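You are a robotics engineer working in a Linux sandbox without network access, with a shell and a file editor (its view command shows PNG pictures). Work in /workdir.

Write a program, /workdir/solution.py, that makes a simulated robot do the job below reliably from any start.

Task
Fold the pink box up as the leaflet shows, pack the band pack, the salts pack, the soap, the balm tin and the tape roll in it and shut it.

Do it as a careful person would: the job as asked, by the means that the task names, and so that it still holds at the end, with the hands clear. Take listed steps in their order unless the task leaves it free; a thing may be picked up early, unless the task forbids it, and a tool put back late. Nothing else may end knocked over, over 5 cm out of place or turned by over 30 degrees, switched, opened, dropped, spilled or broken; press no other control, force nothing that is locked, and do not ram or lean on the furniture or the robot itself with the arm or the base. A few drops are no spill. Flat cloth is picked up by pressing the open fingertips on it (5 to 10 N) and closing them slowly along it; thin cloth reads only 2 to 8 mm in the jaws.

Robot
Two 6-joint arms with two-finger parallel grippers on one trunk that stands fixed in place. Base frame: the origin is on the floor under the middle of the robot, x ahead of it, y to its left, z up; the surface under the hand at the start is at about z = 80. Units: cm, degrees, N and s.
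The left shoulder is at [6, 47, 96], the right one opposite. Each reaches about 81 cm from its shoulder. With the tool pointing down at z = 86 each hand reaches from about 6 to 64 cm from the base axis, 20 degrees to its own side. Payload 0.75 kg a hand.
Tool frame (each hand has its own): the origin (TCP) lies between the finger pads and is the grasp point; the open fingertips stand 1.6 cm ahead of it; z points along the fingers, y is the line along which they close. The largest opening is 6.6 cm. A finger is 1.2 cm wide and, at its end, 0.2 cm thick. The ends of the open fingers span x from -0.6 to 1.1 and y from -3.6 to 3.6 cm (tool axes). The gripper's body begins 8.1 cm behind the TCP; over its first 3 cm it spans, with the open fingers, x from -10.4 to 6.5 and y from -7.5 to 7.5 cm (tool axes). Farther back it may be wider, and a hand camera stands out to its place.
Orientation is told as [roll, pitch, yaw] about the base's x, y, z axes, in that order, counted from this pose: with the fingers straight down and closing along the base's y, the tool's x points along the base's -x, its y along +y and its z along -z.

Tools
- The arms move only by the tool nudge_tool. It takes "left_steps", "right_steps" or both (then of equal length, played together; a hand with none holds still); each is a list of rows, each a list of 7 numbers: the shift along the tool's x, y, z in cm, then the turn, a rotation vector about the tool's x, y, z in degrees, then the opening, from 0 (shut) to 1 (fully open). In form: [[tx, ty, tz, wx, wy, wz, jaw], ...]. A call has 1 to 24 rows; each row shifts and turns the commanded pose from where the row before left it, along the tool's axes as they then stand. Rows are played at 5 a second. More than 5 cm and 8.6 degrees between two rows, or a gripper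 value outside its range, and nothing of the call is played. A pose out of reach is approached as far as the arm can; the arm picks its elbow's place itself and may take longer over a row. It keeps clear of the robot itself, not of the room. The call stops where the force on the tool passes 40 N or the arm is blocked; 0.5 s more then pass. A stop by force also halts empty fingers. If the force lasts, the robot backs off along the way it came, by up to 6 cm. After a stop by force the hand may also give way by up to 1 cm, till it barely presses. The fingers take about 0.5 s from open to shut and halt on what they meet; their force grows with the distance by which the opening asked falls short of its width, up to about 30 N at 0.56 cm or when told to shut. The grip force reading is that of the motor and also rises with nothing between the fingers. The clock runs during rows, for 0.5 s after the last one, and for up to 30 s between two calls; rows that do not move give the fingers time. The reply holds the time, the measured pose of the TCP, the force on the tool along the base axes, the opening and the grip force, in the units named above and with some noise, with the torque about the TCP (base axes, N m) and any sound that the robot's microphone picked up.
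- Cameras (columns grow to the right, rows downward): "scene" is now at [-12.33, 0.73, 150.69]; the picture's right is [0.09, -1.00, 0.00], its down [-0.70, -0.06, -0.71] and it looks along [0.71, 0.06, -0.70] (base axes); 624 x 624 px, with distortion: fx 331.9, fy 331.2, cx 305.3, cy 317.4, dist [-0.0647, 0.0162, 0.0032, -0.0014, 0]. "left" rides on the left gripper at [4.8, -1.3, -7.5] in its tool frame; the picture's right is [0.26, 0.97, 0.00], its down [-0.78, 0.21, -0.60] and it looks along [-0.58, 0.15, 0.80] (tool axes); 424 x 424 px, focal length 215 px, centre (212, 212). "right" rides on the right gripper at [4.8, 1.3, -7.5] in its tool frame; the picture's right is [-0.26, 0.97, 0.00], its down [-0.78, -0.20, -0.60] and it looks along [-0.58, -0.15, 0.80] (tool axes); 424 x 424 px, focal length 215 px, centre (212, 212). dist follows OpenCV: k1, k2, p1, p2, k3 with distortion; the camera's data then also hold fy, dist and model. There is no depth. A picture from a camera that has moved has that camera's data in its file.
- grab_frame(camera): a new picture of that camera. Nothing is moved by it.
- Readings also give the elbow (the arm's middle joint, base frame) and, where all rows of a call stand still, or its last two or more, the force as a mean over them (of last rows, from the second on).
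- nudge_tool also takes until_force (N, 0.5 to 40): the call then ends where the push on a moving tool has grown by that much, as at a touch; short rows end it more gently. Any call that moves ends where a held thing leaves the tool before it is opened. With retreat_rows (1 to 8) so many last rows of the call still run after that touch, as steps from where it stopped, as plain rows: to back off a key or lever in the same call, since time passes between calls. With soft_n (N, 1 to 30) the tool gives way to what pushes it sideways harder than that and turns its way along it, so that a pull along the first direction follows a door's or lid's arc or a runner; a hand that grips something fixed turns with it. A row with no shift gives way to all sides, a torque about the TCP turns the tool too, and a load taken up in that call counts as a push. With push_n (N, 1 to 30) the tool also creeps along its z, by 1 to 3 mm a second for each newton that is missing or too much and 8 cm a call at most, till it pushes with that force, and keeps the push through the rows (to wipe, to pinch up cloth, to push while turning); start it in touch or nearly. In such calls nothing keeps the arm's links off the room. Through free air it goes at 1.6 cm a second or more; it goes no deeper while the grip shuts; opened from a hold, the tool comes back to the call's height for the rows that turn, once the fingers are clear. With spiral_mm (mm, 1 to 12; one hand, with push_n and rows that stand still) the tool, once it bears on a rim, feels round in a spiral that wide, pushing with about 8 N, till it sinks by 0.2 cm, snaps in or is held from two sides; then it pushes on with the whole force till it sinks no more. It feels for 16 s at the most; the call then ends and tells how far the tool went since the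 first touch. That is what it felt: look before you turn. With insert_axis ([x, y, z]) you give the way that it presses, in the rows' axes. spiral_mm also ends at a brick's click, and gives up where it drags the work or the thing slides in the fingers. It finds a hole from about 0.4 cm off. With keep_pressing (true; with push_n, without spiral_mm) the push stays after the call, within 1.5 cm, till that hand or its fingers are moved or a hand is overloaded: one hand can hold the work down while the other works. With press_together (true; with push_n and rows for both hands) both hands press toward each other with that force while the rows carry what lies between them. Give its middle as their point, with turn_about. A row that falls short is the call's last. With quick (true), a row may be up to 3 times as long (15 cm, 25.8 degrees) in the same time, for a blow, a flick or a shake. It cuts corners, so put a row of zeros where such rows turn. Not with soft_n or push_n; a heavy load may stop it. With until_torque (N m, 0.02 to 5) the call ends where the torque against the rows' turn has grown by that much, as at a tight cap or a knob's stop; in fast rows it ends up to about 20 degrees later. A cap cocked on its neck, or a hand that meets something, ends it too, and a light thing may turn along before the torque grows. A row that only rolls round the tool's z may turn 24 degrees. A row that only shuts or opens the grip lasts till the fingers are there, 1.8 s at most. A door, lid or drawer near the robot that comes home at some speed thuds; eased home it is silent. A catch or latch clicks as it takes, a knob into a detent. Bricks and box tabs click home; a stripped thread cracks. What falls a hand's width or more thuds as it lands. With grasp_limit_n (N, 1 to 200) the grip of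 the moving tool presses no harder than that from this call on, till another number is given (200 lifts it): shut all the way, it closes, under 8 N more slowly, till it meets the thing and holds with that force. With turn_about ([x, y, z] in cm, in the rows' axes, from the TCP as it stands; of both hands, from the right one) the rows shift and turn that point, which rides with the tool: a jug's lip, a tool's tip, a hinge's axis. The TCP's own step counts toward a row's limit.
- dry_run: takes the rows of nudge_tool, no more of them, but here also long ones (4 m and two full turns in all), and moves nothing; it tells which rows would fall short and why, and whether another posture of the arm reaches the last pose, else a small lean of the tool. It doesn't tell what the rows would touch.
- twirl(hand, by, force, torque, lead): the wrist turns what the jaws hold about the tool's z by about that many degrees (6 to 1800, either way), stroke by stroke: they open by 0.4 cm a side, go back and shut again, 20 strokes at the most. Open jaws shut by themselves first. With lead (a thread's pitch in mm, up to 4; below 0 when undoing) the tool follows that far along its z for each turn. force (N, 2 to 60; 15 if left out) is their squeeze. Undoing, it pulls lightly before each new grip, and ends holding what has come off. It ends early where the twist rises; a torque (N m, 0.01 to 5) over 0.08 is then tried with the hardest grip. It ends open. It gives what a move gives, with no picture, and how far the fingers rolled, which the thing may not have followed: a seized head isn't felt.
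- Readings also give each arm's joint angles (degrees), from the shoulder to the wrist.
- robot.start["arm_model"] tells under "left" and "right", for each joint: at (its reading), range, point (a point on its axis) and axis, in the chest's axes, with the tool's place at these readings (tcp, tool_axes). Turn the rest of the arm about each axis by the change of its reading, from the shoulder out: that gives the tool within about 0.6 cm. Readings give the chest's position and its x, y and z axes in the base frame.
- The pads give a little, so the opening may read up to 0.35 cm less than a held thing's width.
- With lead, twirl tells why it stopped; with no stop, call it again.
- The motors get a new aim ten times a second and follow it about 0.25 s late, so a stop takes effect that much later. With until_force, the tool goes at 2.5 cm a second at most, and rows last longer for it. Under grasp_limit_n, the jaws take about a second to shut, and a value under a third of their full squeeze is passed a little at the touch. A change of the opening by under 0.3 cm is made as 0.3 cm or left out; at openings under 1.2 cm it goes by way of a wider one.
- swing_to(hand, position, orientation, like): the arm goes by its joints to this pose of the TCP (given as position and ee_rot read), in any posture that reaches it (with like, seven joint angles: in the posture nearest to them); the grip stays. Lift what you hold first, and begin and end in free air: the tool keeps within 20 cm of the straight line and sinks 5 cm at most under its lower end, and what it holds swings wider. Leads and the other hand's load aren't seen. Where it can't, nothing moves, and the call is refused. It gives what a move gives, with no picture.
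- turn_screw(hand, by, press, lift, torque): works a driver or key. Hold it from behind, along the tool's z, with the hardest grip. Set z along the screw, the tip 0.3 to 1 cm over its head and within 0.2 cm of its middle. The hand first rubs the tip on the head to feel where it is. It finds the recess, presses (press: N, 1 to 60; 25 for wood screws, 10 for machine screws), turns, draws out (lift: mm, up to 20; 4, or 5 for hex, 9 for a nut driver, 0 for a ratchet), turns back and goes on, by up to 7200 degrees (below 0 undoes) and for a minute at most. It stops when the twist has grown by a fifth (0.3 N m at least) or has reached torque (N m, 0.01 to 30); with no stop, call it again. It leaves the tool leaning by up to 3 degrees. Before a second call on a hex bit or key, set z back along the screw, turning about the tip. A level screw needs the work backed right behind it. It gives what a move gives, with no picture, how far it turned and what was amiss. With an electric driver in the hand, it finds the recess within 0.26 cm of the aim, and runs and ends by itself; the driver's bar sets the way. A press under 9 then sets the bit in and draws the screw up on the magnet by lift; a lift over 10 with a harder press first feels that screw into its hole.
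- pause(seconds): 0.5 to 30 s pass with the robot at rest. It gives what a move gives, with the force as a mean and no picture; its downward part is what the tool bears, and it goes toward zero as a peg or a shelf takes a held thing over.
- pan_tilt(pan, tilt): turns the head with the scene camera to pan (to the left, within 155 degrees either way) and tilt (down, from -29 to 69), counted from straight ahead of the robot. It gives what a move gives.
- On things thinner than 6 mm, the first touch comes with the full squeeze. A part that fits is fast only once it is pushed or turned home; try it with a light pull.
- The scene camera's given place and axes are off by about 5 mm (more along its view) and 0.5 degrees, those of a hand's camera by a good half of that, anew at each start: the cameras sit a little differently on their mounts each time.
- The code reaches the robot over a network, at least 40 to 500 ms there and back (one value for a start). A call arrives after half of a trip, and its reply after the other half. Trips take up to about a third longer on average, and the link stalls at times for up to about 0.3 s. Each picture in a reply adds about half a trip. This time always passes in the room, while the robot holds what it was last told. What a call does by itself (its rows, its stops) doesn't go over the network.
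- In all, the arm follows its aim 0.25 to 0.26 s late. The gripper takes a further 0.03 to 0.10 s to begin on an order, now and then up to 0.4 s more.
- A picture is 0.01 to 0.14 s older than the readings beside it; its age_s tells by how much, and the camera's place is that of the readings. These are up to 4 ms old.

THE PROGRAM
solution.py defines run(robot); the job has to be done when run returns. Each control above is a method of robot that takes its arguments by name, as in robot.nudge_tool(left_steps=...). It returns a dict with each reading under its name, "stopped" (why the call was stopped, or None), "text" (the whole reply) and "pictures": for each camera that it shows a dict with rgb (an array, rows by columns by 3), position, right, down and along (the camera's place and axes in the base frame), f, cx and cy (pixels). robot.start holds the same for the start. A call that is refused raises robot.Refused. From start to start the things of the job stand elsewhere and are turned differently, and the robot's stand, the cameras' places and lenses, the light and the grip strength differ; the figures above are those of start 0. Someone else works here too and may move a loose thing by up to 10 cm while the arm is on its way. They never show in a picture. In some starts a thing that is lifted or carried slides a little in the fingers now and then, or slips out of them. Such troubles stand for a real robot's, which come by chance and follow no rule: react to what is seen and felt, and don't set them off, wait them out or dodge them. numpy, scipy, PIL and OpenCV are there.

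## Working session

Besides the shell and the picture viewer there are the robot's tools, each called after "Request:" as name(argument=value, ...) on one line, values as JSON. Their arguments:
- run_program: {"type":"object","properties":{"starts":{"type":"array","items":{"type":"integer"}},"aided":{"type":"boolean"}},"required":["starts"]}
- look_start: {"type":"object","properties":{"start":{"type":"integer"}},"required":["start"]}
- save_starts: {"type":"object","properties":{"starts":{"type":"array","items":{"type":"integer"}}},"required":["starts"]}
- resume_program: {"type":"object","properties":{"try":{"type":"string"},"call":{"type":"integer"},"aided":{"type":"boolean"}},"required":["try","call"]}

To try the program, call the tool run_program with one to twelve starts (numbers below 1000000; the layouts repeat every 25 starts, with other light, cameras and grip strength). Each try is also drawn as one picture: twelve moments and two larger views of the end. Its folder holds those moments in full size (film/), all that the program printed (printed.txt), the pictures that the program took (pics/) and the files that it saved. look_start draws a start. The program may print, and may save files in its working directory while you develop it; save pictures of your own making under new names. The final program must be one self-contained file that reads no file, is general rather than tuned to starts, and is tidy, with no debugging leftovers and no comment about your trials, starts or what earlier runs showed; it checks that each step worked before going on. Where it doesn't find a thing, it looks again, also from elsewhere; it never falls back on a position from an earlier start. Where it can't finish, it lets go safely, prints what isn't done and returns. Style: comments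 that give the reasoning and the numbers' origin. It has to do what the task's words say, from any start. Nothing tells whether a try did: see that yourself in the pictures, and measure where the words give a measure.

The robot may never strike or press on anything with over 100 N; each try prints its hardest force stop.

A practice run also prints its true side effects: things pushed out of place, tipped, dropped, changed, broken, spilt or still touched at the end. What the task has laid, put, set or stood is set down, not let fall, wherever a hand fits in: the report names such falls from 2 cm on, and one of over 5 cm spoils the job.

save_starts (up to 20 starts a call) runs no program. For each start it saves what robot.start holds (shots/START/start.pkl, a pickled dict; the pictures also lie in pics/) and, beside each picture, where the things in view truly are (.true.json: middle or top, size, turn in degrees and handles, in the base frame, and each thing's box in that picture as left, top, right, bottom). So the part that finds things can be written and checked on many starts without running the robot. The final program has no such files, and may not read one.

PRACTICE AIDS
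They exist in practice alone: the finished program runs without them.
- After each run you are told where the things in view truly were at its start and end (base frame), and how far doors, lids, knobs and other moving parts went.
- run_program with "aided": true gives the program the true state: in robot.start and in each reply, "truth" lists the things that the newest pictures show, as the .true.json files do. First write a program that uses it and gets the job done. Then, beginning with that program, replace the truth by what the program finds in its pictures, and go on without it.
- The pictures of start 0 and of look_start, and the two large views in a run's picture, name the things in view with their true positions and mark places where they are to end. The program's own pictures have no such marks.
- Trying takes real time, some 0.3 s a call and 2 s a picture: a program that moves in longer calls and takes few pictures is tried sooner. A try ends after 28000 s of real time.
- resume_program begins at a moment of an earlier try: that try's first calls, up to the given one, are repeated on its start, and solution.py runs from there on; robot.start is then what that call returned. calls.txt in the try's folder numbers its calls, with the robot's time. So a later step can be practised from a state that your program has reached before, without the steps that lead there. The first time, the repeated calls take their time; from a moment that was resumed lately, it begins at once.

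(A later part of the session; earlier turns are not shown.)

```bash
cd /workdir && ls && wc -l src/*.py && cat mk.sh last.sh lastn.sh
```

```text
__pycache__
dev.py
f.py
geo.py
idn.py
last.sh
lastn.sh
lay.py
mk.sh
mont.py
pics
plot.py
rect.py
rect2.py
runs
seq.py
shots
solution.py
src
src_ctx7
start0
t1.py
t2.py
v
    59 src/00_head.py
   256 src/10_arm.py
   108 src/20_model.py
   313 src/30_vision.py
   114 src/35_goods.py
   138 src/40_moves.py
   301 src/50_job.py
   117 src/55_pack.py
    85 src/57_lid.py
    22 src/dbg.py
    76 src/dev_job.py
    20 src/e1.py
    19 src/e2.py
    23 src/e3.py
    58 src/exp_base.py
    46 src/kin.py
    33 src/lib0.py
    24 src/x1.py
    36 src/x10.py
    10 src/x11.py
    28 src/x12.py
    28 src/x13.py
    28 src/x13_lid_ok.py
    33 src/x14.py
    32 src/x15.py
    45 src/x2.py
    34 src/x3.py
    12 src/x4.py
     6 src/x5.py
    25 src/x6.py
    19 src/x7.py
    36 src/x8.py
    11 src/x9.py
  2195 total
cd /workdir; cat src/[0-5]*.py src/dbg.py src/dev_job.py src/$1.py > solution.py; echo "FROM = ${2:-None}; TO = '${3:-shut}'" >> solution.py; python3 -m py_compile solution.py
cd /workdir; d=$(ls -d runs/* | tail -1); echo $d; grep -v '^          *$' $d/printed.txt | cut -c1-260 | tail -${1:-60}; cp $d/sheet.png v/a.png 2>/dev/null
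cd /workdir; for d in $(ls -d runs/* | tail -$1); do echo "#### $d"; grep -v '^          *$' $d/printed.txt | grep -E "${3:-.}" | cut -c1-220 | tail -${2:-60}; done
plain arc (l=10) + right stop breaks BACK crease w/o tipping (run 051 'raised' 657: rest b24 l10; flap unbent to 84 as tilt lagged 15).
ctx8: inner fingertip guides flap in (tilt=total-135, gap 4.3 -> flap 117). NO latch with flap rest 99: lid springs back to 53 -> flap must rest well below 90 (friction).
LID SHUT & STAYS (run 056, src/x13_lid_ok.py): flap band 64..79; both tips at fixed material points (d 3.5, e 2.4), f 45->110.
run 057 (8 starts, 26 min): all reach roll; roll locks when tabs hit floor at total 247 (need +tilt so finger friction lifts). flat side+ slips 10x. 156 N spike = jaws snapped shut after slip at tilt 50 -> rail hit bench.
```

```bash
cd /workdir && cat src/00_head.py src/10_arm.py src/20_model.py
```

```text
import math
import re

import cv2
import numpy as np
from scipy.spatial.transform import Rotation

TABLE = 80.0            # height of the bench top, cm
OPEN = 6.6              # largest opening of the jaws, cm
TIP = np.array([0.3, 0.0, 1.6])         # midway between the fingertips, in tool axes
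DOWN = np.diag([-1.0, 1.0, -1.0])       # tool axes at orientation [0, 0, 0]
X, Y, Z = np.eye(3)


class Trouble(Exception):
    """A step did not work and cannot be put right."""


# ---------------------------------------------------------------- geometry

def rot(v):
    """Rotation matrix of a rotation vector in radians."""
    a = math.sqrt(v[0] * v[0] + v[1] * v[1] + v[2] * v[2])
    if a < 1e-12:
        return np.eye(3)
    x, y, z = v[0] / a, v[1] / a, v[2] / a
    c, s = math.cos(a), math.sin(a)
    k = 1 - c
    return np.array([[c + x * x * k, x * y * k - z * s, x * z * k + y * s],
                     [x * y * k + z * s, c + y * y * k, y * z * k - x * s],
                     [x * z * k - y * s, y * z * k + x * s, c + z * z * k]])


def turn(axis, degrees):
    return rot(unit(axis) * math.radians(degrees))


def rotvec(R):
    return Rotation.from_matrix(R).as_rotvec()


def unit(v):
    v = np.asarray(v, float)
    return v / np.linalg.norm(v)


def orthonormal(R):
    u, _, vt = np.linalg.svd(R)
    return u @ vt


def wrap(degrees, period=360.0):
    return (degrees + period / 2) % period - period / 2


def vec(*values):
    return np.array(values, float)


# ---------------------------------------------------------------- the arms

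HAND = 21.7                     # cm from the wrist to the fingertips
MOVING = [0, 1, 3, 4, 5, 6]     # the third of the seven listed joints is rigid
STIFFNESS = 100 * vec(140, 280, 240, 30, 50, 20)     # N cm a radian, from pressing on the bench


class Chain:
    """Kinematics of one arm, from robot.start["arm_model"]."""

    def __init__(self, model, chest):
        self.at = np.radians(np.array(model["at"])[MOVING])
        self.range = np.radians(np.array(model["range"])[MOVING])
        self.point = np.array(model["point"])[MOVING] + chest
        self.axis = np.array([unit(model["axis"][j]) for j in MOVING])
        self.tcp = np.array(model["tcp"]) + chest
        self.R = orthonormal(np.array(model["tool_axes"]).T)
        self.shoulder = self.point[1]

    def forward(self, q):
        """TCP, tool axes, joint axes and joint places at the joint angles q."""
        R, t = np.eye(3), np.zeros(3)
        axes, points = [], []
        for a, p, d in zip(self.axis, self.point, q - self.at):
            axes.append(R @ a)
            points.append(R @ p + t)
            step = rot(a * d)
            R, t = R @ step, R @ (p - step @ p) + t
        return R @ self.tcp + t, R @ self.R, np.array(axes), np.array(points)

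    def inverse(self, p, R, q):
        """Joint angles near q for a pose, and by how much they miss it (cm)."""
        q = q.copy()
        for _ in range(40):
            p1, R1, axes, points = self.forward(q)
            # A turn counts with the 20 cm from the wrist to the TCP.
            miss = np.r_[p - p1, 20 * rotvec(R @ R1.T)]
            if np.abs(miss).max() < 2e-3:
                break
            J = np.vstack([np.cross(axes, p1 - points).T, 20 * axes.T])
            d = np.linalg.solve(J.T @ J + 0.3 * np.eye(6), J.T @ miss)
            q = np.clip(q + d * min(1, 0.4 / (np.abs(d).max() + 1e-12)), *self.range.T)
        return q, float(np.linalg.norm(miss))


class Pose:
    """The place of the point midway between the fingertips, the tool's axes, the opening (cm).

    press (N) is the push down on the bench; squeeze (cm) is how far the opening that is
    asked for falls short of the true one.
    """

    def __init__(self, tip, R, gap, press=0.0, squeeze=0.0):
        self.tip, self.R, self.gap = np.array(tip, float), R, gap
        self.press, self.squeeze = press, squeeze

    def but(self, shift=0.0, **changes):
        other = Pose(**dict(vars(self), **changes))
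        other.tip += shift
        return other

    def toward(self, other, f):
        blend = {k: (1 - f) * v + f * getattr(other, k) for k, v in vars(self).items()}
        return Pose(**dict(blend, R=rot(f * rotvec(other.R @ self.R.T)) @ self.R))


class Arm:
    """One arm, driven in true coordinates.

    Two things stand between a command and the fingertips. Each joint trails its
    command by a dead band, which is learnt from the readings and added ahead of time.
    And the readings are off by a turn and a shift, which the hand camera measures.
    """

    def __init__(self, robot, name):
        self.robot, self.name = robot, name
        start = robot.start
        self.chain = Chain(start["arm_model"][name], np.array(start["chest position"]))
        self.take(start)
        self.command = self.chain.forward(self.q)[:2]
        self.q_command = self.q.copy()
        self.learnt = np.zeros((2, 6))
        self.twist, self.offset = np.eye(3), np.zeros(3)    # true pose from read pose
        self.mount = np.zeros(3)        # the camera's true place less its given one, tool axes
        self.goal = self.pose()

    def take(self, reply):
        self.reply = reply
        self.read_p = np.array(reply[self.name + "_position"], float)
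        self.read_R = Rotation.from_euler(
            "xyz", reply[self.name + "_ee_rot"], degrees=True).as_matrix() @ DOWN
        self.width = reply[self.name + "_grip_width"]
        rough = np.radians(np.array(reply[self.name + "_joint angles"])[MOVING])
        self.q = self.chain.inverse(self.read_p, self.read_R, rough)[0]

    def pose(self):
        R = self.twist @ self.read_R
        return Pose(self.read_p + self.offset + R @ TIP, R, self.width)

    def solve(self, pose, q):
        return self.chain.inverse(pose.tip - pose.R @ TIP - self.offset, self.twist.T @ pose.R, q)

    def load(self, pose, q):
        """Lead of the command over each joint that makes the pose's push."""
        tcp, R, axes, points = self.chain.forward(q)
        return -pose.press * np.cross(axes, tcp + R @ TIP - points)[:, 2] / STIFFNESS

    def band(self, q):
        """Lead of the command over each joint as it moves down (row 0) or up (row 1).

        Measured in slow steps. The shoulder's friction grows with the arm's reach.
        """
        wrist = self.chain.forward(q)[3][4]
        reach = np.linalg.norm((wrist - self.chain.shoulder)[:2])
        lift = max(0.7, 1.4 + 0.06 * (reach - 38))
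        return self.learnt + np.radians([[-0.2, -lift, -0.5, -0.35, -0.45, -0.3],
                                         [0.2, 0.6, 0.55, 0.35, 0.45, 0.3]])

    def plan(self, poses, speed):
        """Rows that lead through the poses; a row takes 0.2 s and speed is in cm/s."""
        path, last = [], self.goal
        for pose in poses:
            # A turn moves the wrist, 20 cm behind the tips, about 0.35 cm a degree.
            angle = math.degrees(np.linalg.norm(rotvec(pose.R @ last.R.T)))
            way = np.linalg.norm(pose.tip - last.tip)
            n = max(1, math.ceil(max(way, 0.2 * angle) / (0.2 * speed) - 0.01),
                    math.ceil(angle / 6.5), math.ceil(way / 3))
            path += [last.toward(pose, (i + 1) / n) for i in range(n)]
            last = pose
        rows, states = [], []
        # An arm that presses is bent out of the pose, and must not try to get back to it.
        q = self.solve(self.goal, self.q)[0] if self.goal.press else self.q
        p0, R0 = self.command
        lead = self.q_command - q - self.load(self.goal, q)
        rising, turned = self.goal.press > 0 > lead[1], q[1]
        for pose in path:
            q1, miss = self.solve(pose, q)
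            if miss > 0.1 or q1[2] < math.radians(12):
                raise Trouble("a pose is out of the %s arm's reach" % self.name)
            band = self.band(q1)
            moves = np.abs(q1 - q) > math.radians(0.05)
            lead = np.where(moves, np.where(q1 > q, band[1], band[0]), np.clip(lead, *band))
            if not -math.radians(0.25) < q1[1] - turned < math.radians(0.05):
                rising, turned = q1[1] < turned, q1[1]
            if pose.press > 0:
                # A shoulder at rest would swallow the push, and a rising one, given its
                # whole lead, would lift the fingertip off: both err toward pressing harder.
                lead[1] = band[0, 1] * max(0.25, 1 - pose.press / 13) if rising else band[1, 1]
            q_command = q1 + lead + self.load(pose, q1)
            q = np.where(moves, q1, q)
            p1, R1 = self.chain.forward(q_command)[:2]
            spin = rotvec(R0.T @ R1)
            n = max(math.ceil(np.linalg.norm(p1 - p0) / 4.9),
                    math.ceil(math.degrees(np.linalg.norm(spin)) / 8.5), 1)
            for i in range(n):
                Ri = R0 @ rot(spin * i / n)
                rows.append([float(v) for v in (*(Ri.T @ (p1 - p0) / n), *np.degrees(spin / n),
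                                                min(1.0, max(0.0, (pose.gap - pose.squeeze) / OPEN)))])
                states.append((q_command, pose))
            p0, R0 = p1, R1
        return rows, states

    def posture(self, pose):
        """Joint angles for a pose, with the elbow up and the wrist bent down."""
        q = np.radians([30.0, 25, 95, 0, 55, 30])
        wrist = pose.tip - HAND * pose.R[:, 2]
        pointing = rotvec(Rotation.align_vectors(pose.R[:, 2], -Z)[0].as_matrix())
        for f in (0.0, 0.35, 0.7, 1.0):
            R = rot(f * pointing) @ DOWN
            q = self.solve(Pose(wrist + HAND * R[:, 2], R, 0), q)[0]
        _, R, axes, _ = self.chain.forward(q)
        q[5] = math.radians(wrap(math.degrees(q[5] + rotvec(self.twist.T @ pose.R @ R.T) @ axes[5])))
        return self.solve(pose, q)

    def ease(self, poses):
        """Degrees left to the nearest awkward posture along a path; below 0 it is no good.

        Awkward are a joint's stop, an elbow near straight and a wrist near straight,
        where the forearm and the hand would have to spin against each other.
        """
        q, miss = self.posture(poses[0])
        least = math.inf
        for pose in poses:
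            q, miss = self.solve(pose, q)
            if miss > 0.1:
                return -90 - miss
            a, (low, high) = np.degrees(q), np.degrees(self.chain.range.T)
            least = min(least, (a - low).min() - 6, (high - a).min() - 6, a[2] - 22, abs(a[4]) - 14)
        return least

    def travel(self, pose, over, speed=22.0, carrying=False):
        """Go to a pose through free air, with the fingertips at the height over or higher."""
        start = self.goal.but(press=0.0, squeeze=0.0)
        up, down = (p.but(Z * max(0.0, over - p.tip[2])) for p in (start, pose))
        q0, (q1, miss) = self.solve(up, self.q)[0], self.posture(down)
        if miss > 0.1:
            raise Trouble("a pose is out of the %s arm's reach" % self.name)
        # The joints are blended, so that the hand rolls the way its stops allow.
        n = 1 + int(np.abs(q1 - q0).max() / math.radians(20))
        path = [up] if up.tip[2] > start.tip[2] + 0.2 else []
        for f in np.arange(1, n + 1) / n:
            R = self.twist @ self.chain.forward(q0 + f * (q1 - q0))[1]
            path.append(up.toward(down, f).but(R=R))
        if down.tip[2] > pose.tip[2] + 0.2:
            path.append(pose)
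        if not self.move(*path, speed=speed, carrying=carrying):
            raise Trouble("the %s arm was stopped on its way" % self.name)

    def move(self, *poses, speed=12.0, rest=0, carrying=False, **options):
        """Go through the poses; rest adds so many rows that stand still.

        Returns whether it got through. The robot also stops when a grip goes slack,
        which matters only while it is carrying something.
        """
        rows, states = self.plan(poses, speed)
        rows += [[0.0] * 6 + rows[-1][6:]] * rest
        states += states[-1:] * rest
        for i in range(0, len(rows), 24):
            self.take(self.robot.nudge_tool(**{self.name + "_steps": rows[i:i + 24]}, **options))
            self.q_command, self.goal = states[min(i + 24, len(rows)) - 1]
            self.command = self.chain.forward(self.q_command)[:2]
            stopped = self.reply["stopped"]
            if stopped or "out of reach" in self.reply["text"]:
                # The robot has dropped its command and holds where it is.
                self.q_command = self.q.copy()
                self.command = self.chain.forward(self.q)[:2]
                self.goal = self.pose().but(gap=self.goal.gap)
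                slack = re.search(r"row (\d+).*left the tool", stopped or "")
                if carrying or not slack:
                    return False
                left_over = [pose for _, pose in states[i + int(slack.group(1)) - 1:]]
                return self.move(*left_over, speed=speed, **options)
        return True

    def settle(self, within=0.08, tries=4):
        """Close in on the goal in free air, and learn the dead bands on the way."""
        for _ in range(tries):
            now = self.pose()
            angle = np.linalg.norm(rotvec(self.goal.R @ now.R.T))
            if np.linalg.norm(now.tip - self.goal.tip) + 3 * angle < within + 0.02:
                return
            before = self.q
            wanted = self.solve(self.goal, before)[0] - before
            self.move(self.goal)
            band, lead = self.band(self.q), self.q_command - self.q
            for j in np.flatnonzero(np.abs(wanted) > math.radians(0.05)):
                side = int(wanted[j] > 0)
                self.learnt[side, j] += 0.7 * np.clip(lead[j] - band[side, j], -0.01, 0.01)

    def wait(self, seconds):
        self.take(self.robot.pause(seconds=seconds))

    def grip(self, gap, **options):
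        return self.move(self.goal.but(gap=gap), **options)


# ---------------------------------------------------------------- the blank

# The blank in its own frame, in cm, measured on pictures of it: the origin is under the
# middle of the floor, y points to the lid and x along the front wall. Panels that come
# in pairs end in "-" or "+" after the sign of their x.
CARD = 0.3
HALF_X, FRONT_Y, BACK_Y = 11.15, -8.17, 8.15        # the creases round the floor
WALL = 4.9
EAR_Y, TOP_Y, INNER_Y, INNER_END = 7.83, -13.07, -13.73, -18.5
LID_Y, LID_X, FLAP_Y, FLAP_END, WING_END = 13.06, 10.78, 28.35, 32.4, 14.9


class Panel:
    """A stiff panel. Its outline starts with the two ends of its crease."""

    def __init__(self, parent, outline, joined=(), marks=()):
        self.parent, self.outline = parent, np.array(outline, float)
        a, b = self.outline[:2]
        along = unit(b - a)
        out = vec(-along[1], along[0])
        if out @ (self.outline.mean(0) - a) < 0:
            out = -out
        self.pivot = vec(*(a + b) / 2, CARD / 2)
        self.out = vec(*out, 0)
        self.axis = np.cross(self.out, Z)       # a positive angle lifts the panel
        self.length = ((self.outline - a) @ out).max()
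        self.hull = cv2.convexHull(self.outline.astype(np.float32))[:, 0].astype(float)
        # Cut edges and creases, each as two ends and the direction away from the card.
        self.cuts, self.creases = [], []
        for i, a in enumerate(self.outline):
            b = self.outline[(i + 1) % len(self.outline)]
            n = unit(vec(b[1] - a[1], a[0] - b[0]))
            if n @ (a - self.outline.mean(0)) < 0:
                n = -n
            if i == 0 and parent:
                self.creases.append((a, b, n))
            elif i not in joined:
                self.cuts.append((a, b, n))
        self.cuts += [tuple(np.array(v, float) for v in mark) for mark in marks]


def make_panels():
    def across(x0, y0, x1, y1):
        return [(-x0, y0), (x0, y0), (x1, y1), (-x1, y1)]

    slots = [mark for s in (-1, 1) for mark in (
        ((4.25 * s, -7.37), (7.85 * s, -7.37), (0, -1)),
        ((4.25 * s, -7.82), (7.85 * s, -7.82), (0, 1)))]
    panels = {
        "floor": Panel(None, across(HALF_X, FRONT_Y, HALF_X, BACK_Y), range(4), slots),
        "front": Panel("floor", across(11.28, FRONT_Y, 11.28, TOP_Y), [2]),
        "top": Panel("front", across(10.8, TOP_Y, 10.78, INNER_Y), [2]),
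        "inner": Panel("top", across(10.78, INNER_Y, 10.55, INNER_END), [2], [
            ((x0, y), (x1, y), (0, -1)) for x0, x1, y in (
                (-10.5, -7.9, INNER_END), (-7.5, -4.6, -18.8), (-4.2, 4.2, INNER_END),
                (4.6, 7.5, -18.8), (7.9, 10.5, INNER_END))]),
        "back": Panel("floor", across(11.25, BACK_Y, 11.25, LID_Y), [2]),
        "lid": Panel("back", across(LID_X, LID_Y, LID_X, FLAP_Y), range(4)),
        "flap": Panel("lid", across(10.35, FLAP_Y, 9.2, FLAP_END))}
    for s, tag in ((-1, "-"), (1, "+")):
        def mirrored(*points):
            return [(s * x, y) for x, y in points]
        panels["side" + tag] = Panel("floor", mirrored(
            (HALF_X, -EAR_Y), (HALF_X, EAR_Y), (16.07, EAR_Y), (16.07, -EAR_Y)), [1, 3])
        panels["front ear" + tag] = Panel("side" + tag, mirrored(
            (11.42, -EAR_Y), (15.95, -EAR_Y), (15.9, -11.9), (14.9, -13.85), (11.42, -13.85)))
        panels["back ear" + tag] = Panel("side" + tag, mirrored(
            (11.5, EAR_Y), (15.95, EAR_Y), (15.9, 11.5), (14.95, 13.4), (11.5, 13.4)))
        panels["wing" + tag] = Panel("lid", mirrored(
            (LID_X, 13.55), (LID_X, 27.6), (WING_END, 26.1), (WING_END, 18.3), (13.9, 16.0),
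            (12.6, 14.45)))
    return panels


PANELS = make_panels()
HINGES = [name for name in PANELS if name != "floor"]


class Box:
    """Where the blank lies and how far each crease is folded (degrees)."""

    def __init__(self, x, y, yaw):
        self.p, self.R = vec(x, y, TABLE), turn(Z, yaw)
        self.angle = dict.fromkeys(HINGES, 0.0)

    def copy(self, **angles):
        other = Box(0, 0, 0)
        other.p, other.R, other.angle = self.p.copy(), self.R.copy(), dict(self.angle, **angles)
        return other

    @property
    def yaw(self):
        return math.degrees(math.atan2(self.R[1, 0], self.R[0, 0]))

    def at(self, x, y, z=0.0):
        return self.p + self.R @ vec(x, y, z)

    def frames(self):
        """For each panel the turn and shift that take its flat points to the base frame."""
        frames = {"floor": (self.R, self.p)}
        for name in HINGES:
            panel = PANELS[name]
            R, t = frames[panel.parent]
            fold = turn(panel.axis, self.angle[name])
            frames[name] = (R @ fold, R @ (panel.pivot - fold @ panel.pivot) + t)
        return frames
```

```bash
cd /workdir && cat src/30_vision.py src/35_goods.py
```

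```text
# ---------------------------------------------------------------- pictures

def sample(image, uv):
    """Bilinear lookup at pixel coordinates of any shape."""
    flat = np.ascontiguousarray(uv, np.float32).reshape(-1, uv.shape[-2], 2)
    out = cv2.remap(image, flat, None, cv2.INTER_LINEAR, borderMode=cv2.BORDER_REPLICATE)
    return out.reshape(uv.shape[:-1] + image.shape[2:])


def disc(radius):
    return cv2.getStructuringElement(cv2.MORPH_ELLIPSE, (2 * radius + 1,) * 2)


class View:
    """A picture with the best guess of where its camera truly was."""

    def __init__(self, picture, arm=None):
        self.arm, self.rgb = arm, np.asarray(picture["rgb"])
        self.f = vec(picture["f"], picture.get("fy", picture["f"]))
        self.centre = vec(picture["cx"], picture["cy"]) - 0.5
        self.dist = np.array(picture.get("dist", np.zeros(5)), float)
        self.p = np.array(picture["position"], float)
        self.R = orthonormal(np.array([picture[k] for k in ("right", "down", "along")]).T)
        self.pivot = self.p
        if arm:
            self.read = arm.read_p, arm.read_R
            lever = self.p - arm.read_p + arm.read_R @ arm.mount
            self.pivot = arm.read_p + arm.offset
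            self.p, self.R = self.pivot + arm.twist @ lever, arm.twist @ self.R
        self.given = self.p, self.R
        # Logarithms make the contrasts independent of exposure and colour cast.
        log = np.log(cv2.GaussianBlur(self.rgb.astype(np.float32), (0, 0), 0.8) + 12)
        self.log = log
        self.light = log.mean(2)
        self.pink = log[..., 0] + log[..., 2] - 2 * log[..., 1]
        # The robot is nearly black: broad dark patches may hide anything.
        bright = np.percentile(self.rgb.max(2), 90)
        dark = (cv2.blur(self.rgb.max(2), (3, 3)) < 0.42 * bright) & (self.pink < 0.22)
        self.dark = cv2.morphologyEx(dark.astype(np.uint8), cv2.MORPH_OPEN, disc(3))
        self.hidden = cv2.dilate(self.dark, disc(4))
        if arm:
            pose = arm.pose()
            for s in (-1, 1):
                tip = pose.tip + pose.R @ vec(0, s * pose.gap / 2, -0.2)
                cv2.circle(self.hidden, tuple(int(v) for v in self.project(tip)), 16, 1, -1)

    def depth(self, points):
        return (points - self.p) @ self.R[:, 2]

    def project(self, points):
        c = (points - self.p) @ self.R
        xy = np.clip(c[..., :2] / np.maximum(c[..., 2:], 1e-3), -2, 2)
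        if self.dist.any():
            k1, k2, p1, p2, k3 = self.dist
            x, y = xy[..., 0], xy[..., 1]
            r2 = x * x + y * y
            k = 1 + r2 * (k1 + r2 * (k2 + r2 * k3))
            xy = np.stack([x * k + 2 * p1 * x * y + p2 * (r2 + 2 * x * x),
                           y * k + 2 * p2 * x * y + p1 * (r2 + 2 * y * y)], -1)
        return xy * self.f + self.centre

    def rays(self, uv):
        K = np.array([[self.f[0], 0, self.centre[0]], [0, self.f[1], self.centre[1]], [0, 0, 1]])
        xy = cv2.undistortPoints(np.array(uv, float).reshape(-1, 1, 2), K, self.dist)[:, 0]
        return np.c_[xy, np.ones(len(xy))] @ self.R.T

    def inside(self, uv, margin=3):
        return ((uv > margin) & (uv < vec(*self.light.shape[::-1]) - 1 - margin)).all(-1)

    def shift(self, spin, move):
        """Correct the camera's pose by a turn about its pivot and a shift."""
        R = rot(spin)
        self.p, self.R = self.pivot + move + R @ (self.p - self.pivot), R @ self.R
        self.pivot = self.pivot + move

    def correction(self):
        """Turn and shift of the camera since the picture was taken."""
        p, R = self.given
        spin = self.R @ R.T
        return rotvec(spin), self.p - p - (np.eye(3) - spin.T) @ (self.p - self.pivot)

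    def from_above(self, image, xs, ys, z):
        """The image laid on a level grid, and which cells it shows."""
        grid = np.stack([*np.meshgrid(xs, ys), np.full((len(ys), len(xs)), z)], -1)
        uv = self.project(grid)
        return sample(image, uv), self.inside(uv) & (self.depth(grid) > 2)


def find_mount(view):
    """The hand camera's offset on its mount, from where it sees the open fingertips.

    The outlines are those of the fingers in the left camera; the right one is its mirror.
    """
    arm = view.arm
    outlines = ([(104, 151.3), (139.2, 148.2), (137.3, 169.5), (118.3, 203.5)],
                [(277.5, 242.6), (271.5, 200.6), (279.6, 183.6), (312.6, 202.6)])
    light = view.light if arm.name == "left" else view.light[:, ::-1].copy()
    shifts = np.stack(np.meshgrid(*[np.arange(-16, 16.1, 0.5)] * 2), -1)
    across, targets = [], []
    for side, outline in zip((-1, 1), np.array(outlines)):
        score = 0.0
        for a, b in zip(outline[:-1], outline[1:]):
            n = unit(vec(b[1] - a[1], a[0] - b[0]))
            uv = shifts[:, :, None] + np.linspace(a, b, 14)[2:-2]
            score = score + (sample(light, uv + n) - sample(light, uv - n)).mean(-1)
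        uv = outline[1:3].mean(0) + shifts.reshape(-1, 2)[score.argmax()]
        if arm.name == "right":
            uv[0], side = light.shape[1] - 1 - uv[0], -side
        ray = unit(view.rays(uv)[0])
        pose = arm.pose()
        across.append(np.eye(3) - np.outer(ray, ray))
        targets.append(across[-1] @ (pose.tip + side * pose.gap / 2 * pose.R[:, 1] - view.p))
    move = np.linalg.lstsq(np.vstack(across), np.concatenate(targets), rcond=None)[0]
    return arm.mount + arm.pose().R.T @ move


def find_blank(view):
    """The flat blank in a scene picture: its outline is slid and turned over the pink."""
    cell = 0.5
    xs, ys = np.arange(-10, 110, cell), np.arange(-50, 100, cell)
    pink, seen = view.from_above(view.pink, xs, ys, TABLE)
    seen &= view.from_above(view.dark, xs, ys, TABLE)[0] == 0
    # The card reads about 0.35 and the bench about -0.15.
    vote = (np.clip((pink - 0.1) / 0.15, -1, 1) * seen).astype(np.float32)
    best = (-np.inf,)
    for yaw in range(-180, 180, 3):
        shape = np.zeros((145, 145), np.uint8)
        for panel in PANELS.values():
            corners = panel.outline @ turn(Z, yaw)[:2, :2].T / cell + 72
            cv2.fillPoly(shape, [np.round(corners * 16).astype(np.int32)], 1, shift=4)
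        template = 2.0 * shape - cv2.dilate(shape, disc(5))
        _, score, _, (i, j) = cv2.minMaxLoc(
            cv2.matchTemplate(vote, template.astype(np.float32), cv2.TM_CCORR))
        best = max(best, (score / np.abs(template).sum(), xs[i + 72], ys[j + 72], yaw))
    return Box(*best[1:]), best[0]


# ---------------------------------------------------------------- fitting the model

def edge_samples():
    """Points along the cut edges and creases: panel, place, direction, normal, is crease."""
    rows = []
    for name, panel in PANELS.items():
        for crease, edges in enumerate((panel.cuts, panel.creases)):
            for a, b, n in edges:
                length = np.linalg.norm(b - a)
                count = max(1, round(length / (1.4 if length > 8 else 0.8)))
                rows += [(list(PANELS).index(name), *(a + (b - a) * (i + 0.5) / count),
                          *unit(b - a), *n, crease) for i in range(count) if length > 1]
    return np.array(rows)


SAMPLES = edge_samples()
OWNER, IS_CREASE = SAMPLES[:, 0].astype(int), SAMPLES[:, 7] > 0


def lineage(name):
    return [] if name == "floor" else [name] + lineage(PANELS[name].parent)


MOVED_BY = np.array([[hinge in lineage(name) for hinge in HINGES] for name in PANELS])


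def covered(points, owner, eye, frames):
    """Which points another panel hides from the eye."""
    out = np.zeros(len(points), bool)
    for k, (name, panel) in enumerate(PANELS.items()):
        R, t = frames[name]
        e, local = (eye - t) @ R, (points - t) @ R
        face = CARD if e[2] > CARD / 2 else 0.0
        behind = (face - local[:, 2]) * np.sign(e[2] - face) > 0.12
        f = (e[2] - face) / np.where(behind, e[2] - local[:, 2], 1.0)
        hit = e[:2] + f[:, None] * (local[:, :2] - e[:2])
        sides = np.roll(panel.hull, -1, 0) - panel.hull
        d = hit[:, None] - panel.hull
        within = (sides[:, 0] * d[..., 1] - sides[:, 1] * d[..., 0]) / np.hypot(*sides.T)
        out |= behind & (within.min(1) > -0.05) & (owner != k)
    return out


class Edges:
    """The model's edges as one view should see them."""

    def __init__(self, view, box, only=None):
        frames = box.frames()
        Rs = np.array([frames[name][0] for name in PANELS])[OWNER]
        ts = np.array([frames[name][1] for name in PANELS])[OWNER]
        flat = np.c_[SAMPLES[:, 1:3], np.full(len(SAMPLES), CARD / 2)]
        middle = np.einsum("nij,nj->ni", Rs, flat) + ts
        facing = np.einsum("ni,ni->n", view.p - middle, Rs[:, :, 2])
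        # What shows is the outline of the face that is turned to the camera.
        points = middle + np.sign(facing)[:, None] * CARD / 2 * Rs[:, :, 2]
        uv = view.project(points)
        along = view.project(points + 0.05 * np.einsum("nij,nj->ni", Rs[:, :, :2], SAMPLES[:, 3:5]))
        out = view.project(points + 0.05 * np.einsum("nij,nj->ni", Rs[:, :, :2], SAMPLES[:, 5:7]))
        along, out = (along - uv) / 0.05, (out - uv) / 0.05
        stretch = np.linalg.norm(along, axis=1)
        along /= stretch[:, None] + 1e-9
        normal = np.c_[along[:, 1], -along[:, 0]]
        scale = (normal * out).sum(1)           # pixels a cm, across the edge
        normal *= np.sign(scale)[:, None]
        angles = np.array([box.angle.get(name, 0.0) for name in PANELS])[OWNER]
        keep = view.inside(uv) & (view.depth(points) > 3) & (stretch > 1.2)
        keep &= ~IS_CREASE | ((facing > 0) & (np.abs(angles) < 100) & (np.abs(scale) > 2))
        if only is not None:
            keep &= only[OWNER]
        keep[keep] = ~covered(points[keep], OWNER[keep], view.p, frames)
        self.view, self.frames, self.index = view, frames, np.flatnonzero(keep)
        self.owner, self.crease, self.scale = OWNER[keep], IS_CREASE[keep], np.abs(scale[keep])
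        self.points, self.uv = points[keep], uv[keep]
        self.along, self.normal, self.angle = along[keep], normal[keep], angles[keep]

    def response(self, offsets):
        """How much the picture looks like each edge (0 to 1), at offsets across it."""
        view = self.view
        uv = self.uv[:, None] + offsets[None, :, None] * self.normal[:, None]
        n, t = self.normal[:, None], self.along[:, None]

        def strip(image, across):
            return sum(sample(image, uv + across * n + k * t) for k in (-2.0, 0.0, 2.0)) / 3

        # A cut edge has card on its inner side and something else, or other light, beyond.
        pink_in, pink_out = strip(view.pink, -1.3), strip(view.pink, 1.3)
        step = strip(view.light, -1.1) - strip(view.light, 1.1)
        cut = (np.maximum(pink_in - pink_out, 0) / 0.25 + np.abs(step) / 0.12)
        cut *= np.clip((strip(view.pink, -2.5) - 0.05) / 0.15, 0, 1)
        # A crease is a faint dark band about half a centimetre wide.
        half = np.clip(0.42 * self.scale, 2, 9)[:, None, None]
        band = (strip(view.light, -half) + strip(view.light, half)) / 2 - strip(view.light, 0)
        fold = np.maximum(band, 0) / 0.03 * (np.minimum(pink_in, pink_out) > 0.15)
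        value = np.where(self.crease[:, None], fold, cut)
        known = view.inside(uv) & (sample(view.hidden, uv) == 0)
        return value / (1 + value) * known, known

    def by_motion(self):
        """Pixels across each edge for a cm of motion of its point, along the base axes."""
        return np.stack([((self.view.project(self.points + 0.01 * e) - self.uv)
                          * self.normal).sum(1) / 0.01 for e in np.eye(3)], 1)


def fit(views, box, loose=None, slide=0.5, spin=1.5, lift=0.0, reach=(12, 7, 4, 2.5, 2.5)):
    """Move the model, and correct the cameras, till its edges lie on those of the pictures.

    loose gives the creases that may have changed, each with its spread in degrees; slide
    (cm), spin and lift (degrees) are the spreads of the box's pose. Returns the new box,
    with box.found, the share of each panel's edges in view that was found, and
    box.spread, what is left of the creases' spreads.
    """
    loose = loose or {}
    before, box = box, box.copy()
    free = [h for h in HINGES if h in loose]
    spreads = [[math.radians(lift) + 1e-5] * 2 + [math.radians(spin) + 1e-5]
               + [slide + 1e-4] * 2 + [0.2 * lift + 1e-4], np.radians([loose[h] for h in free])]
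    spreads = np.concatenate(spreads + [view.spread for view in views])
    first = 6 + len(free)
    for width in reach:
        offsets = np.linspace(-width, width, int(min(61, 6 * width + 1)) | 1)
        rows, misses, weights, owners = [], [], [], []
        for k, view in enumerate(views):
            edges = Edges(view, box)
            if not len(edges.uv):
                continue
            value, known = edges.response(offsets)
            peak = np.zeros_like(known)
            peak[:, 1:-1] = ((value[:, 1:-1] >= value[:, :-2]) & (value[:, 1:-1] > value[:, 2:])
                             & known[:, :-2] & known[:, 2:])
            liked = value * peak * np.exp(-0.5 * (offsets / width) ** 2)
            best, i = liked.argmax(1), np.arange(len(value))
            a, b, c = (value[i, np.clip(best + d, 0, len(offsets) - 1)] for d in (-1, 0, 1))
            fine = np.clip(0.5 * (a - c) / np.minimum(a - 2 * b + c, -1e-6), -0.5, 0.5)
            weight = np.clip((b * peak[i, best] - 0.25) / 0.3, 0, 1)
            weight *= np.where(edges.crease, np.where(np.abs(edges.angle) < 20, 0.5, 0.15), 1.0)
            g = edges.by_motion()
            J = np.zeros((len(g), len(spreads)))
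            J[:, :3], J[:, 3:6] = np.cross(edges.points - box.p, g), g
            for j, hinge in enumerate(free):
                R, t = edges.frames[hinge]
                panel = PANELS[hinge]
                J[:, 6 + j] = (np.cross(edges.points - R @ panel.pivot - t, g) @ (R @ panel.axis)
                               * MOVED_BY[edges.owner, HINGES.index(hinge)])
            J[:, first + 6 * k:first + 6 * k + 6] = -np.c_[np.cross(edges.points - view.pivot, g), g]
            shown = known[:, len(offsets) // 2] | (weight > 0)
            rows.append(J[shown])
            misses.append((offsets[best] + fine * (offsets[1] - offsets[0]))[shown])
            weights.append(weight[shown])
            owners.append(np.where(edges.crease, -1, edges.owner)[shown])
        if not rows:
            raise Trouble("the box is out of sight")
        J, miss, weight, owner = (np.concatenate(v) for v in (rows, misses, weights, owners))
        gone = np.concatenate([rotvec(box.R @ before.R.T), box.p - before.p,
                               np.radians([box.angle[h] - before.angle[h] for h in free])]
                              + [np.concatenate(view.correction()) for view in views])
        d = np.zeros(len(spreads))
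        for tight in (1.0, 0.7, 0.5, 0.35, 0.3, 0.3):
            # Neighbouring samples err alike, so each counts as if it were 2 px off.
            w = weight / (1 + ((miss - J @ d) / (tight * width)) ** 2) ** 2 / max(2, width / 3) ** 2
            H = (J.T * w) @ J + np.diag(spreads ** -2.0)
            d = np.linalg.solve(H, (J.T * w) @ miss - gone / spreads ** 2)
        box.R, box.p = rot(d[:3]) @ box.R, box.p + d[3:6]
        for j, hinge in enumerate(free):
            box.angle[hinge] += math.degrees(d[6 + j])
        for k, view in enumerate(views):
            view.shift(*d[first + 6 * k:first + 6 * k + 6].reshape(2, 3))
    good = (weight > 0) & (np.abs(miss - J @ d) < 1.5)
    box.found = {name: (int(good[owner == k].sum()), int((owner == k).sum()))
                 for k, name in enumerate(PANELS)}
    box.quality = float(good.mean()) if len(good) else 0.0
    box.count = int(good.sum())
    left = np.degrees(np.sqrt(np.diag(np.linalg.inv(H))))
    box.spread = dict(zip(free, left[6:first]))
    return box




# ---------------------------------------------------------------- the goods

COMPASS = np.array([(math.cos(a), math.sin(a)) for a in np.arange(24) * math.pi / 12])


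class Good:
    """A thing to pack: its size (cm), its colour, and its place in the box's frame.

    p is the middle of its underside, and yaw the direction of its length.
    """

    def __init__(self, name, size, hues, slot, lid_only=False):
        self.name, self.size, self.hues, self.slot = name, vec(*size), hues, slot
        self.round, self.lid_only = size[0] == size[1], lid_only
        self.p, self.yaw = None, 0.0

    def held(self, p, side, lean, gap=0.0):
        """The hand on it as it lies at p. The hand leans toward side, where its camera is.

        The fingertips stay above the tray's rim, which stands 0.6 cm over its floor.
        """
        height = max(0.75, self.size[2] - 1.45) + 0.5 * sin(lean)
        return Pose(p + height * Z, turn(Z, side - 180) @ turn(Y, -lean) @ DOWN, gap)

    def corners(self, size):
        """Points whose hull is the coloured part of the thing."""
        if self.round:
            # The tin's colour is on a label, 0.2 cm inside its rim.
            outline = COMPASS * (size[0] / 2 - 0.2 * self.lid_only)
        else:
            outline = size[:2] / 2 * np.array([(1, 1), (1, -1), (-1, -1), (-1, 1)])
        levels = [size[2]] if self.lid_only else [0.0, size[2]]
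        return np.array([(*xy, z) for xy in outline for z in levels])

    def patches(self, view):
        """Outlines of the patches of its hue, at several depths of colour, as the light varies."""
        hue, saturation, value = cv2.split(cv2.cvtColor(
            cv2.GaussianBlur(view.rgb.astype(np.float32), (0, 0), 0.7), cv2.COLOR_RGB2HSV))
        depth = saturation * np.sqrt(value / np.percentile(value, 90))
        depth *= (hue > self.hues[0]) & (hue < self.hues[1])
        for level in (0.12, 0.18, 0.26, 0.35, 0.43, 0.5, 0.57):
            raw = (depth > level).astype(np.uint8)
            # The coloured fringes of edges are rubbed out, and the white print is closed over.
            mask = cv2.morphologyEx(raw, cv2.MORPH_CLOSE, disc(3 if view.arm else 1))
            mask = cv2.morphologyEx(mask, cv2.MORPH_OPEN, disc(2 if view.arm else 1))
            for outline in cv2.findContours(mask, cv2.RETR_EXTERNAL, cv2.CHAIN_APPROX_SIMPLE)[0]:
                hull = cv2.convexHull(outline)
                if cv2.contourArea(hull) > (200 if view.arm else 40):
                    inside = cv2.fillConvexPoly(np.zeros_like(raw), hull, 1) > 0
                    # A patch at a level far below its own colour has merged with something.
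                    if raw[inside].mean() > 0.55 and np.percentile(depth[inside], 80) > max(0.22, 1.15 * level):
                        yield hull[:, 0].astype(float)

    def match(self, view, outline, size, z):
        """Place and turn the thing so that it reaches as far as the patch in every direction.

        Returns the misfit in cm, the place and the yaw. Its height is free by a few mm.
        """
        extent = (outline @ COMPASS.T).max(0) + 0.4
        ray = view.rays((outline.min(0) + outline.max(0)) / 2)[0]
        if ray[2] > -0.2:
            return math.inf, None, 0.0
        middle = view.p + ray * (z + size[2] / 2 - view.p[2]) / ray[2]
        scale, corners = view.depth(middle) / view.f[0], self.corners(size)
        span = (extent[:12] + extent[12:]).max() * scale / np.linalg.norm(size[:2])
        if not (0.4 < span < 1.8 and 15 < middle[0] < 68 and -45 < middle[1] < 60):
            return math.inf, None, 0.0

        def miss(s):
            points = corners @ turn(Z, s[3]).T + s[:3]
            return ((view.project(points) @ COMPASS.T).max(0) - extent) * scale

        def prior(s):
            return vec(0, 0, (s[2] - z) / 2, 0)

        best = (math.inf, None, 0.0)
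        for yaw in (0.0,) if self.round else (0.0, 45.0, 90.0, 135.0):
            s = vec(*middle[:2], z, yaw)
            for _ in range(7):
                r = miss(s)
                J = np.array([(miss(s + e) - r) / e.sum() for e in np.diag([0.02, 0.02, 0.02, 0.5])]).T
                w = 1 / (1 + (r / 0.3) ** 2)        # a hidden corner must not pull
                s -= np.linalg.solve((J.T * w) @ J + np.diag([1e-3, 1e-3, 0.5, 1e-4]), (J.T * w) @ r + prior(s))
            misfit = np.abs(miss(s)).mean() + 0.1 * abs(s[2] - z)
            if misfit < best[0]:
                best = misfit, s[:3], wrap(s[3], 180)
        return best

    def find(self, view, within=None):
        """Look for it in a picture, on the bench and, if told so, near where it last was."""
        found = []
        for outline in self.patches(view):
            # Bench, box floor and tray lie within 0.4 cm of each other.
            misfit, p, yaw = self.match(view, outline, self.size, TABLE + 0.3)
            if misfit < 0.4:
                away = 0.0 if self.p is None else np.linalg.norm((p - self.p)[:2])
                if within is None or away < within:
                    found.append((misfit + 0.005 * away, p, yaw))
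        if found:
            self.misfit, self.p, self.yaw = min(found, key=lambda f: f[0])
        return bool(found)


def make_goods():
    """Hues are in degrees. The slots leave room for the fingers on both sides of each thing."""
    return [Good("band pack", (7.0, 4.0, 2.2), (140, 205), (-4.2, 2.9)),
            Good("salts pack", (5.6, 4.0, 2.4), (248, 310), (-5.6, -2.7)),
            Good("soap", (6.2, 3.6, 1.9), (14, 44), (4.2, 2.9)),
            Good("balm tin", (4.4, 4.4, 1.9), (42, 70), (0.8, -2.7), lid_only=True),
            Good("tape roll", (4.6, 4.6, 2.5), (205, 247), (6.5, -2.7))]
```

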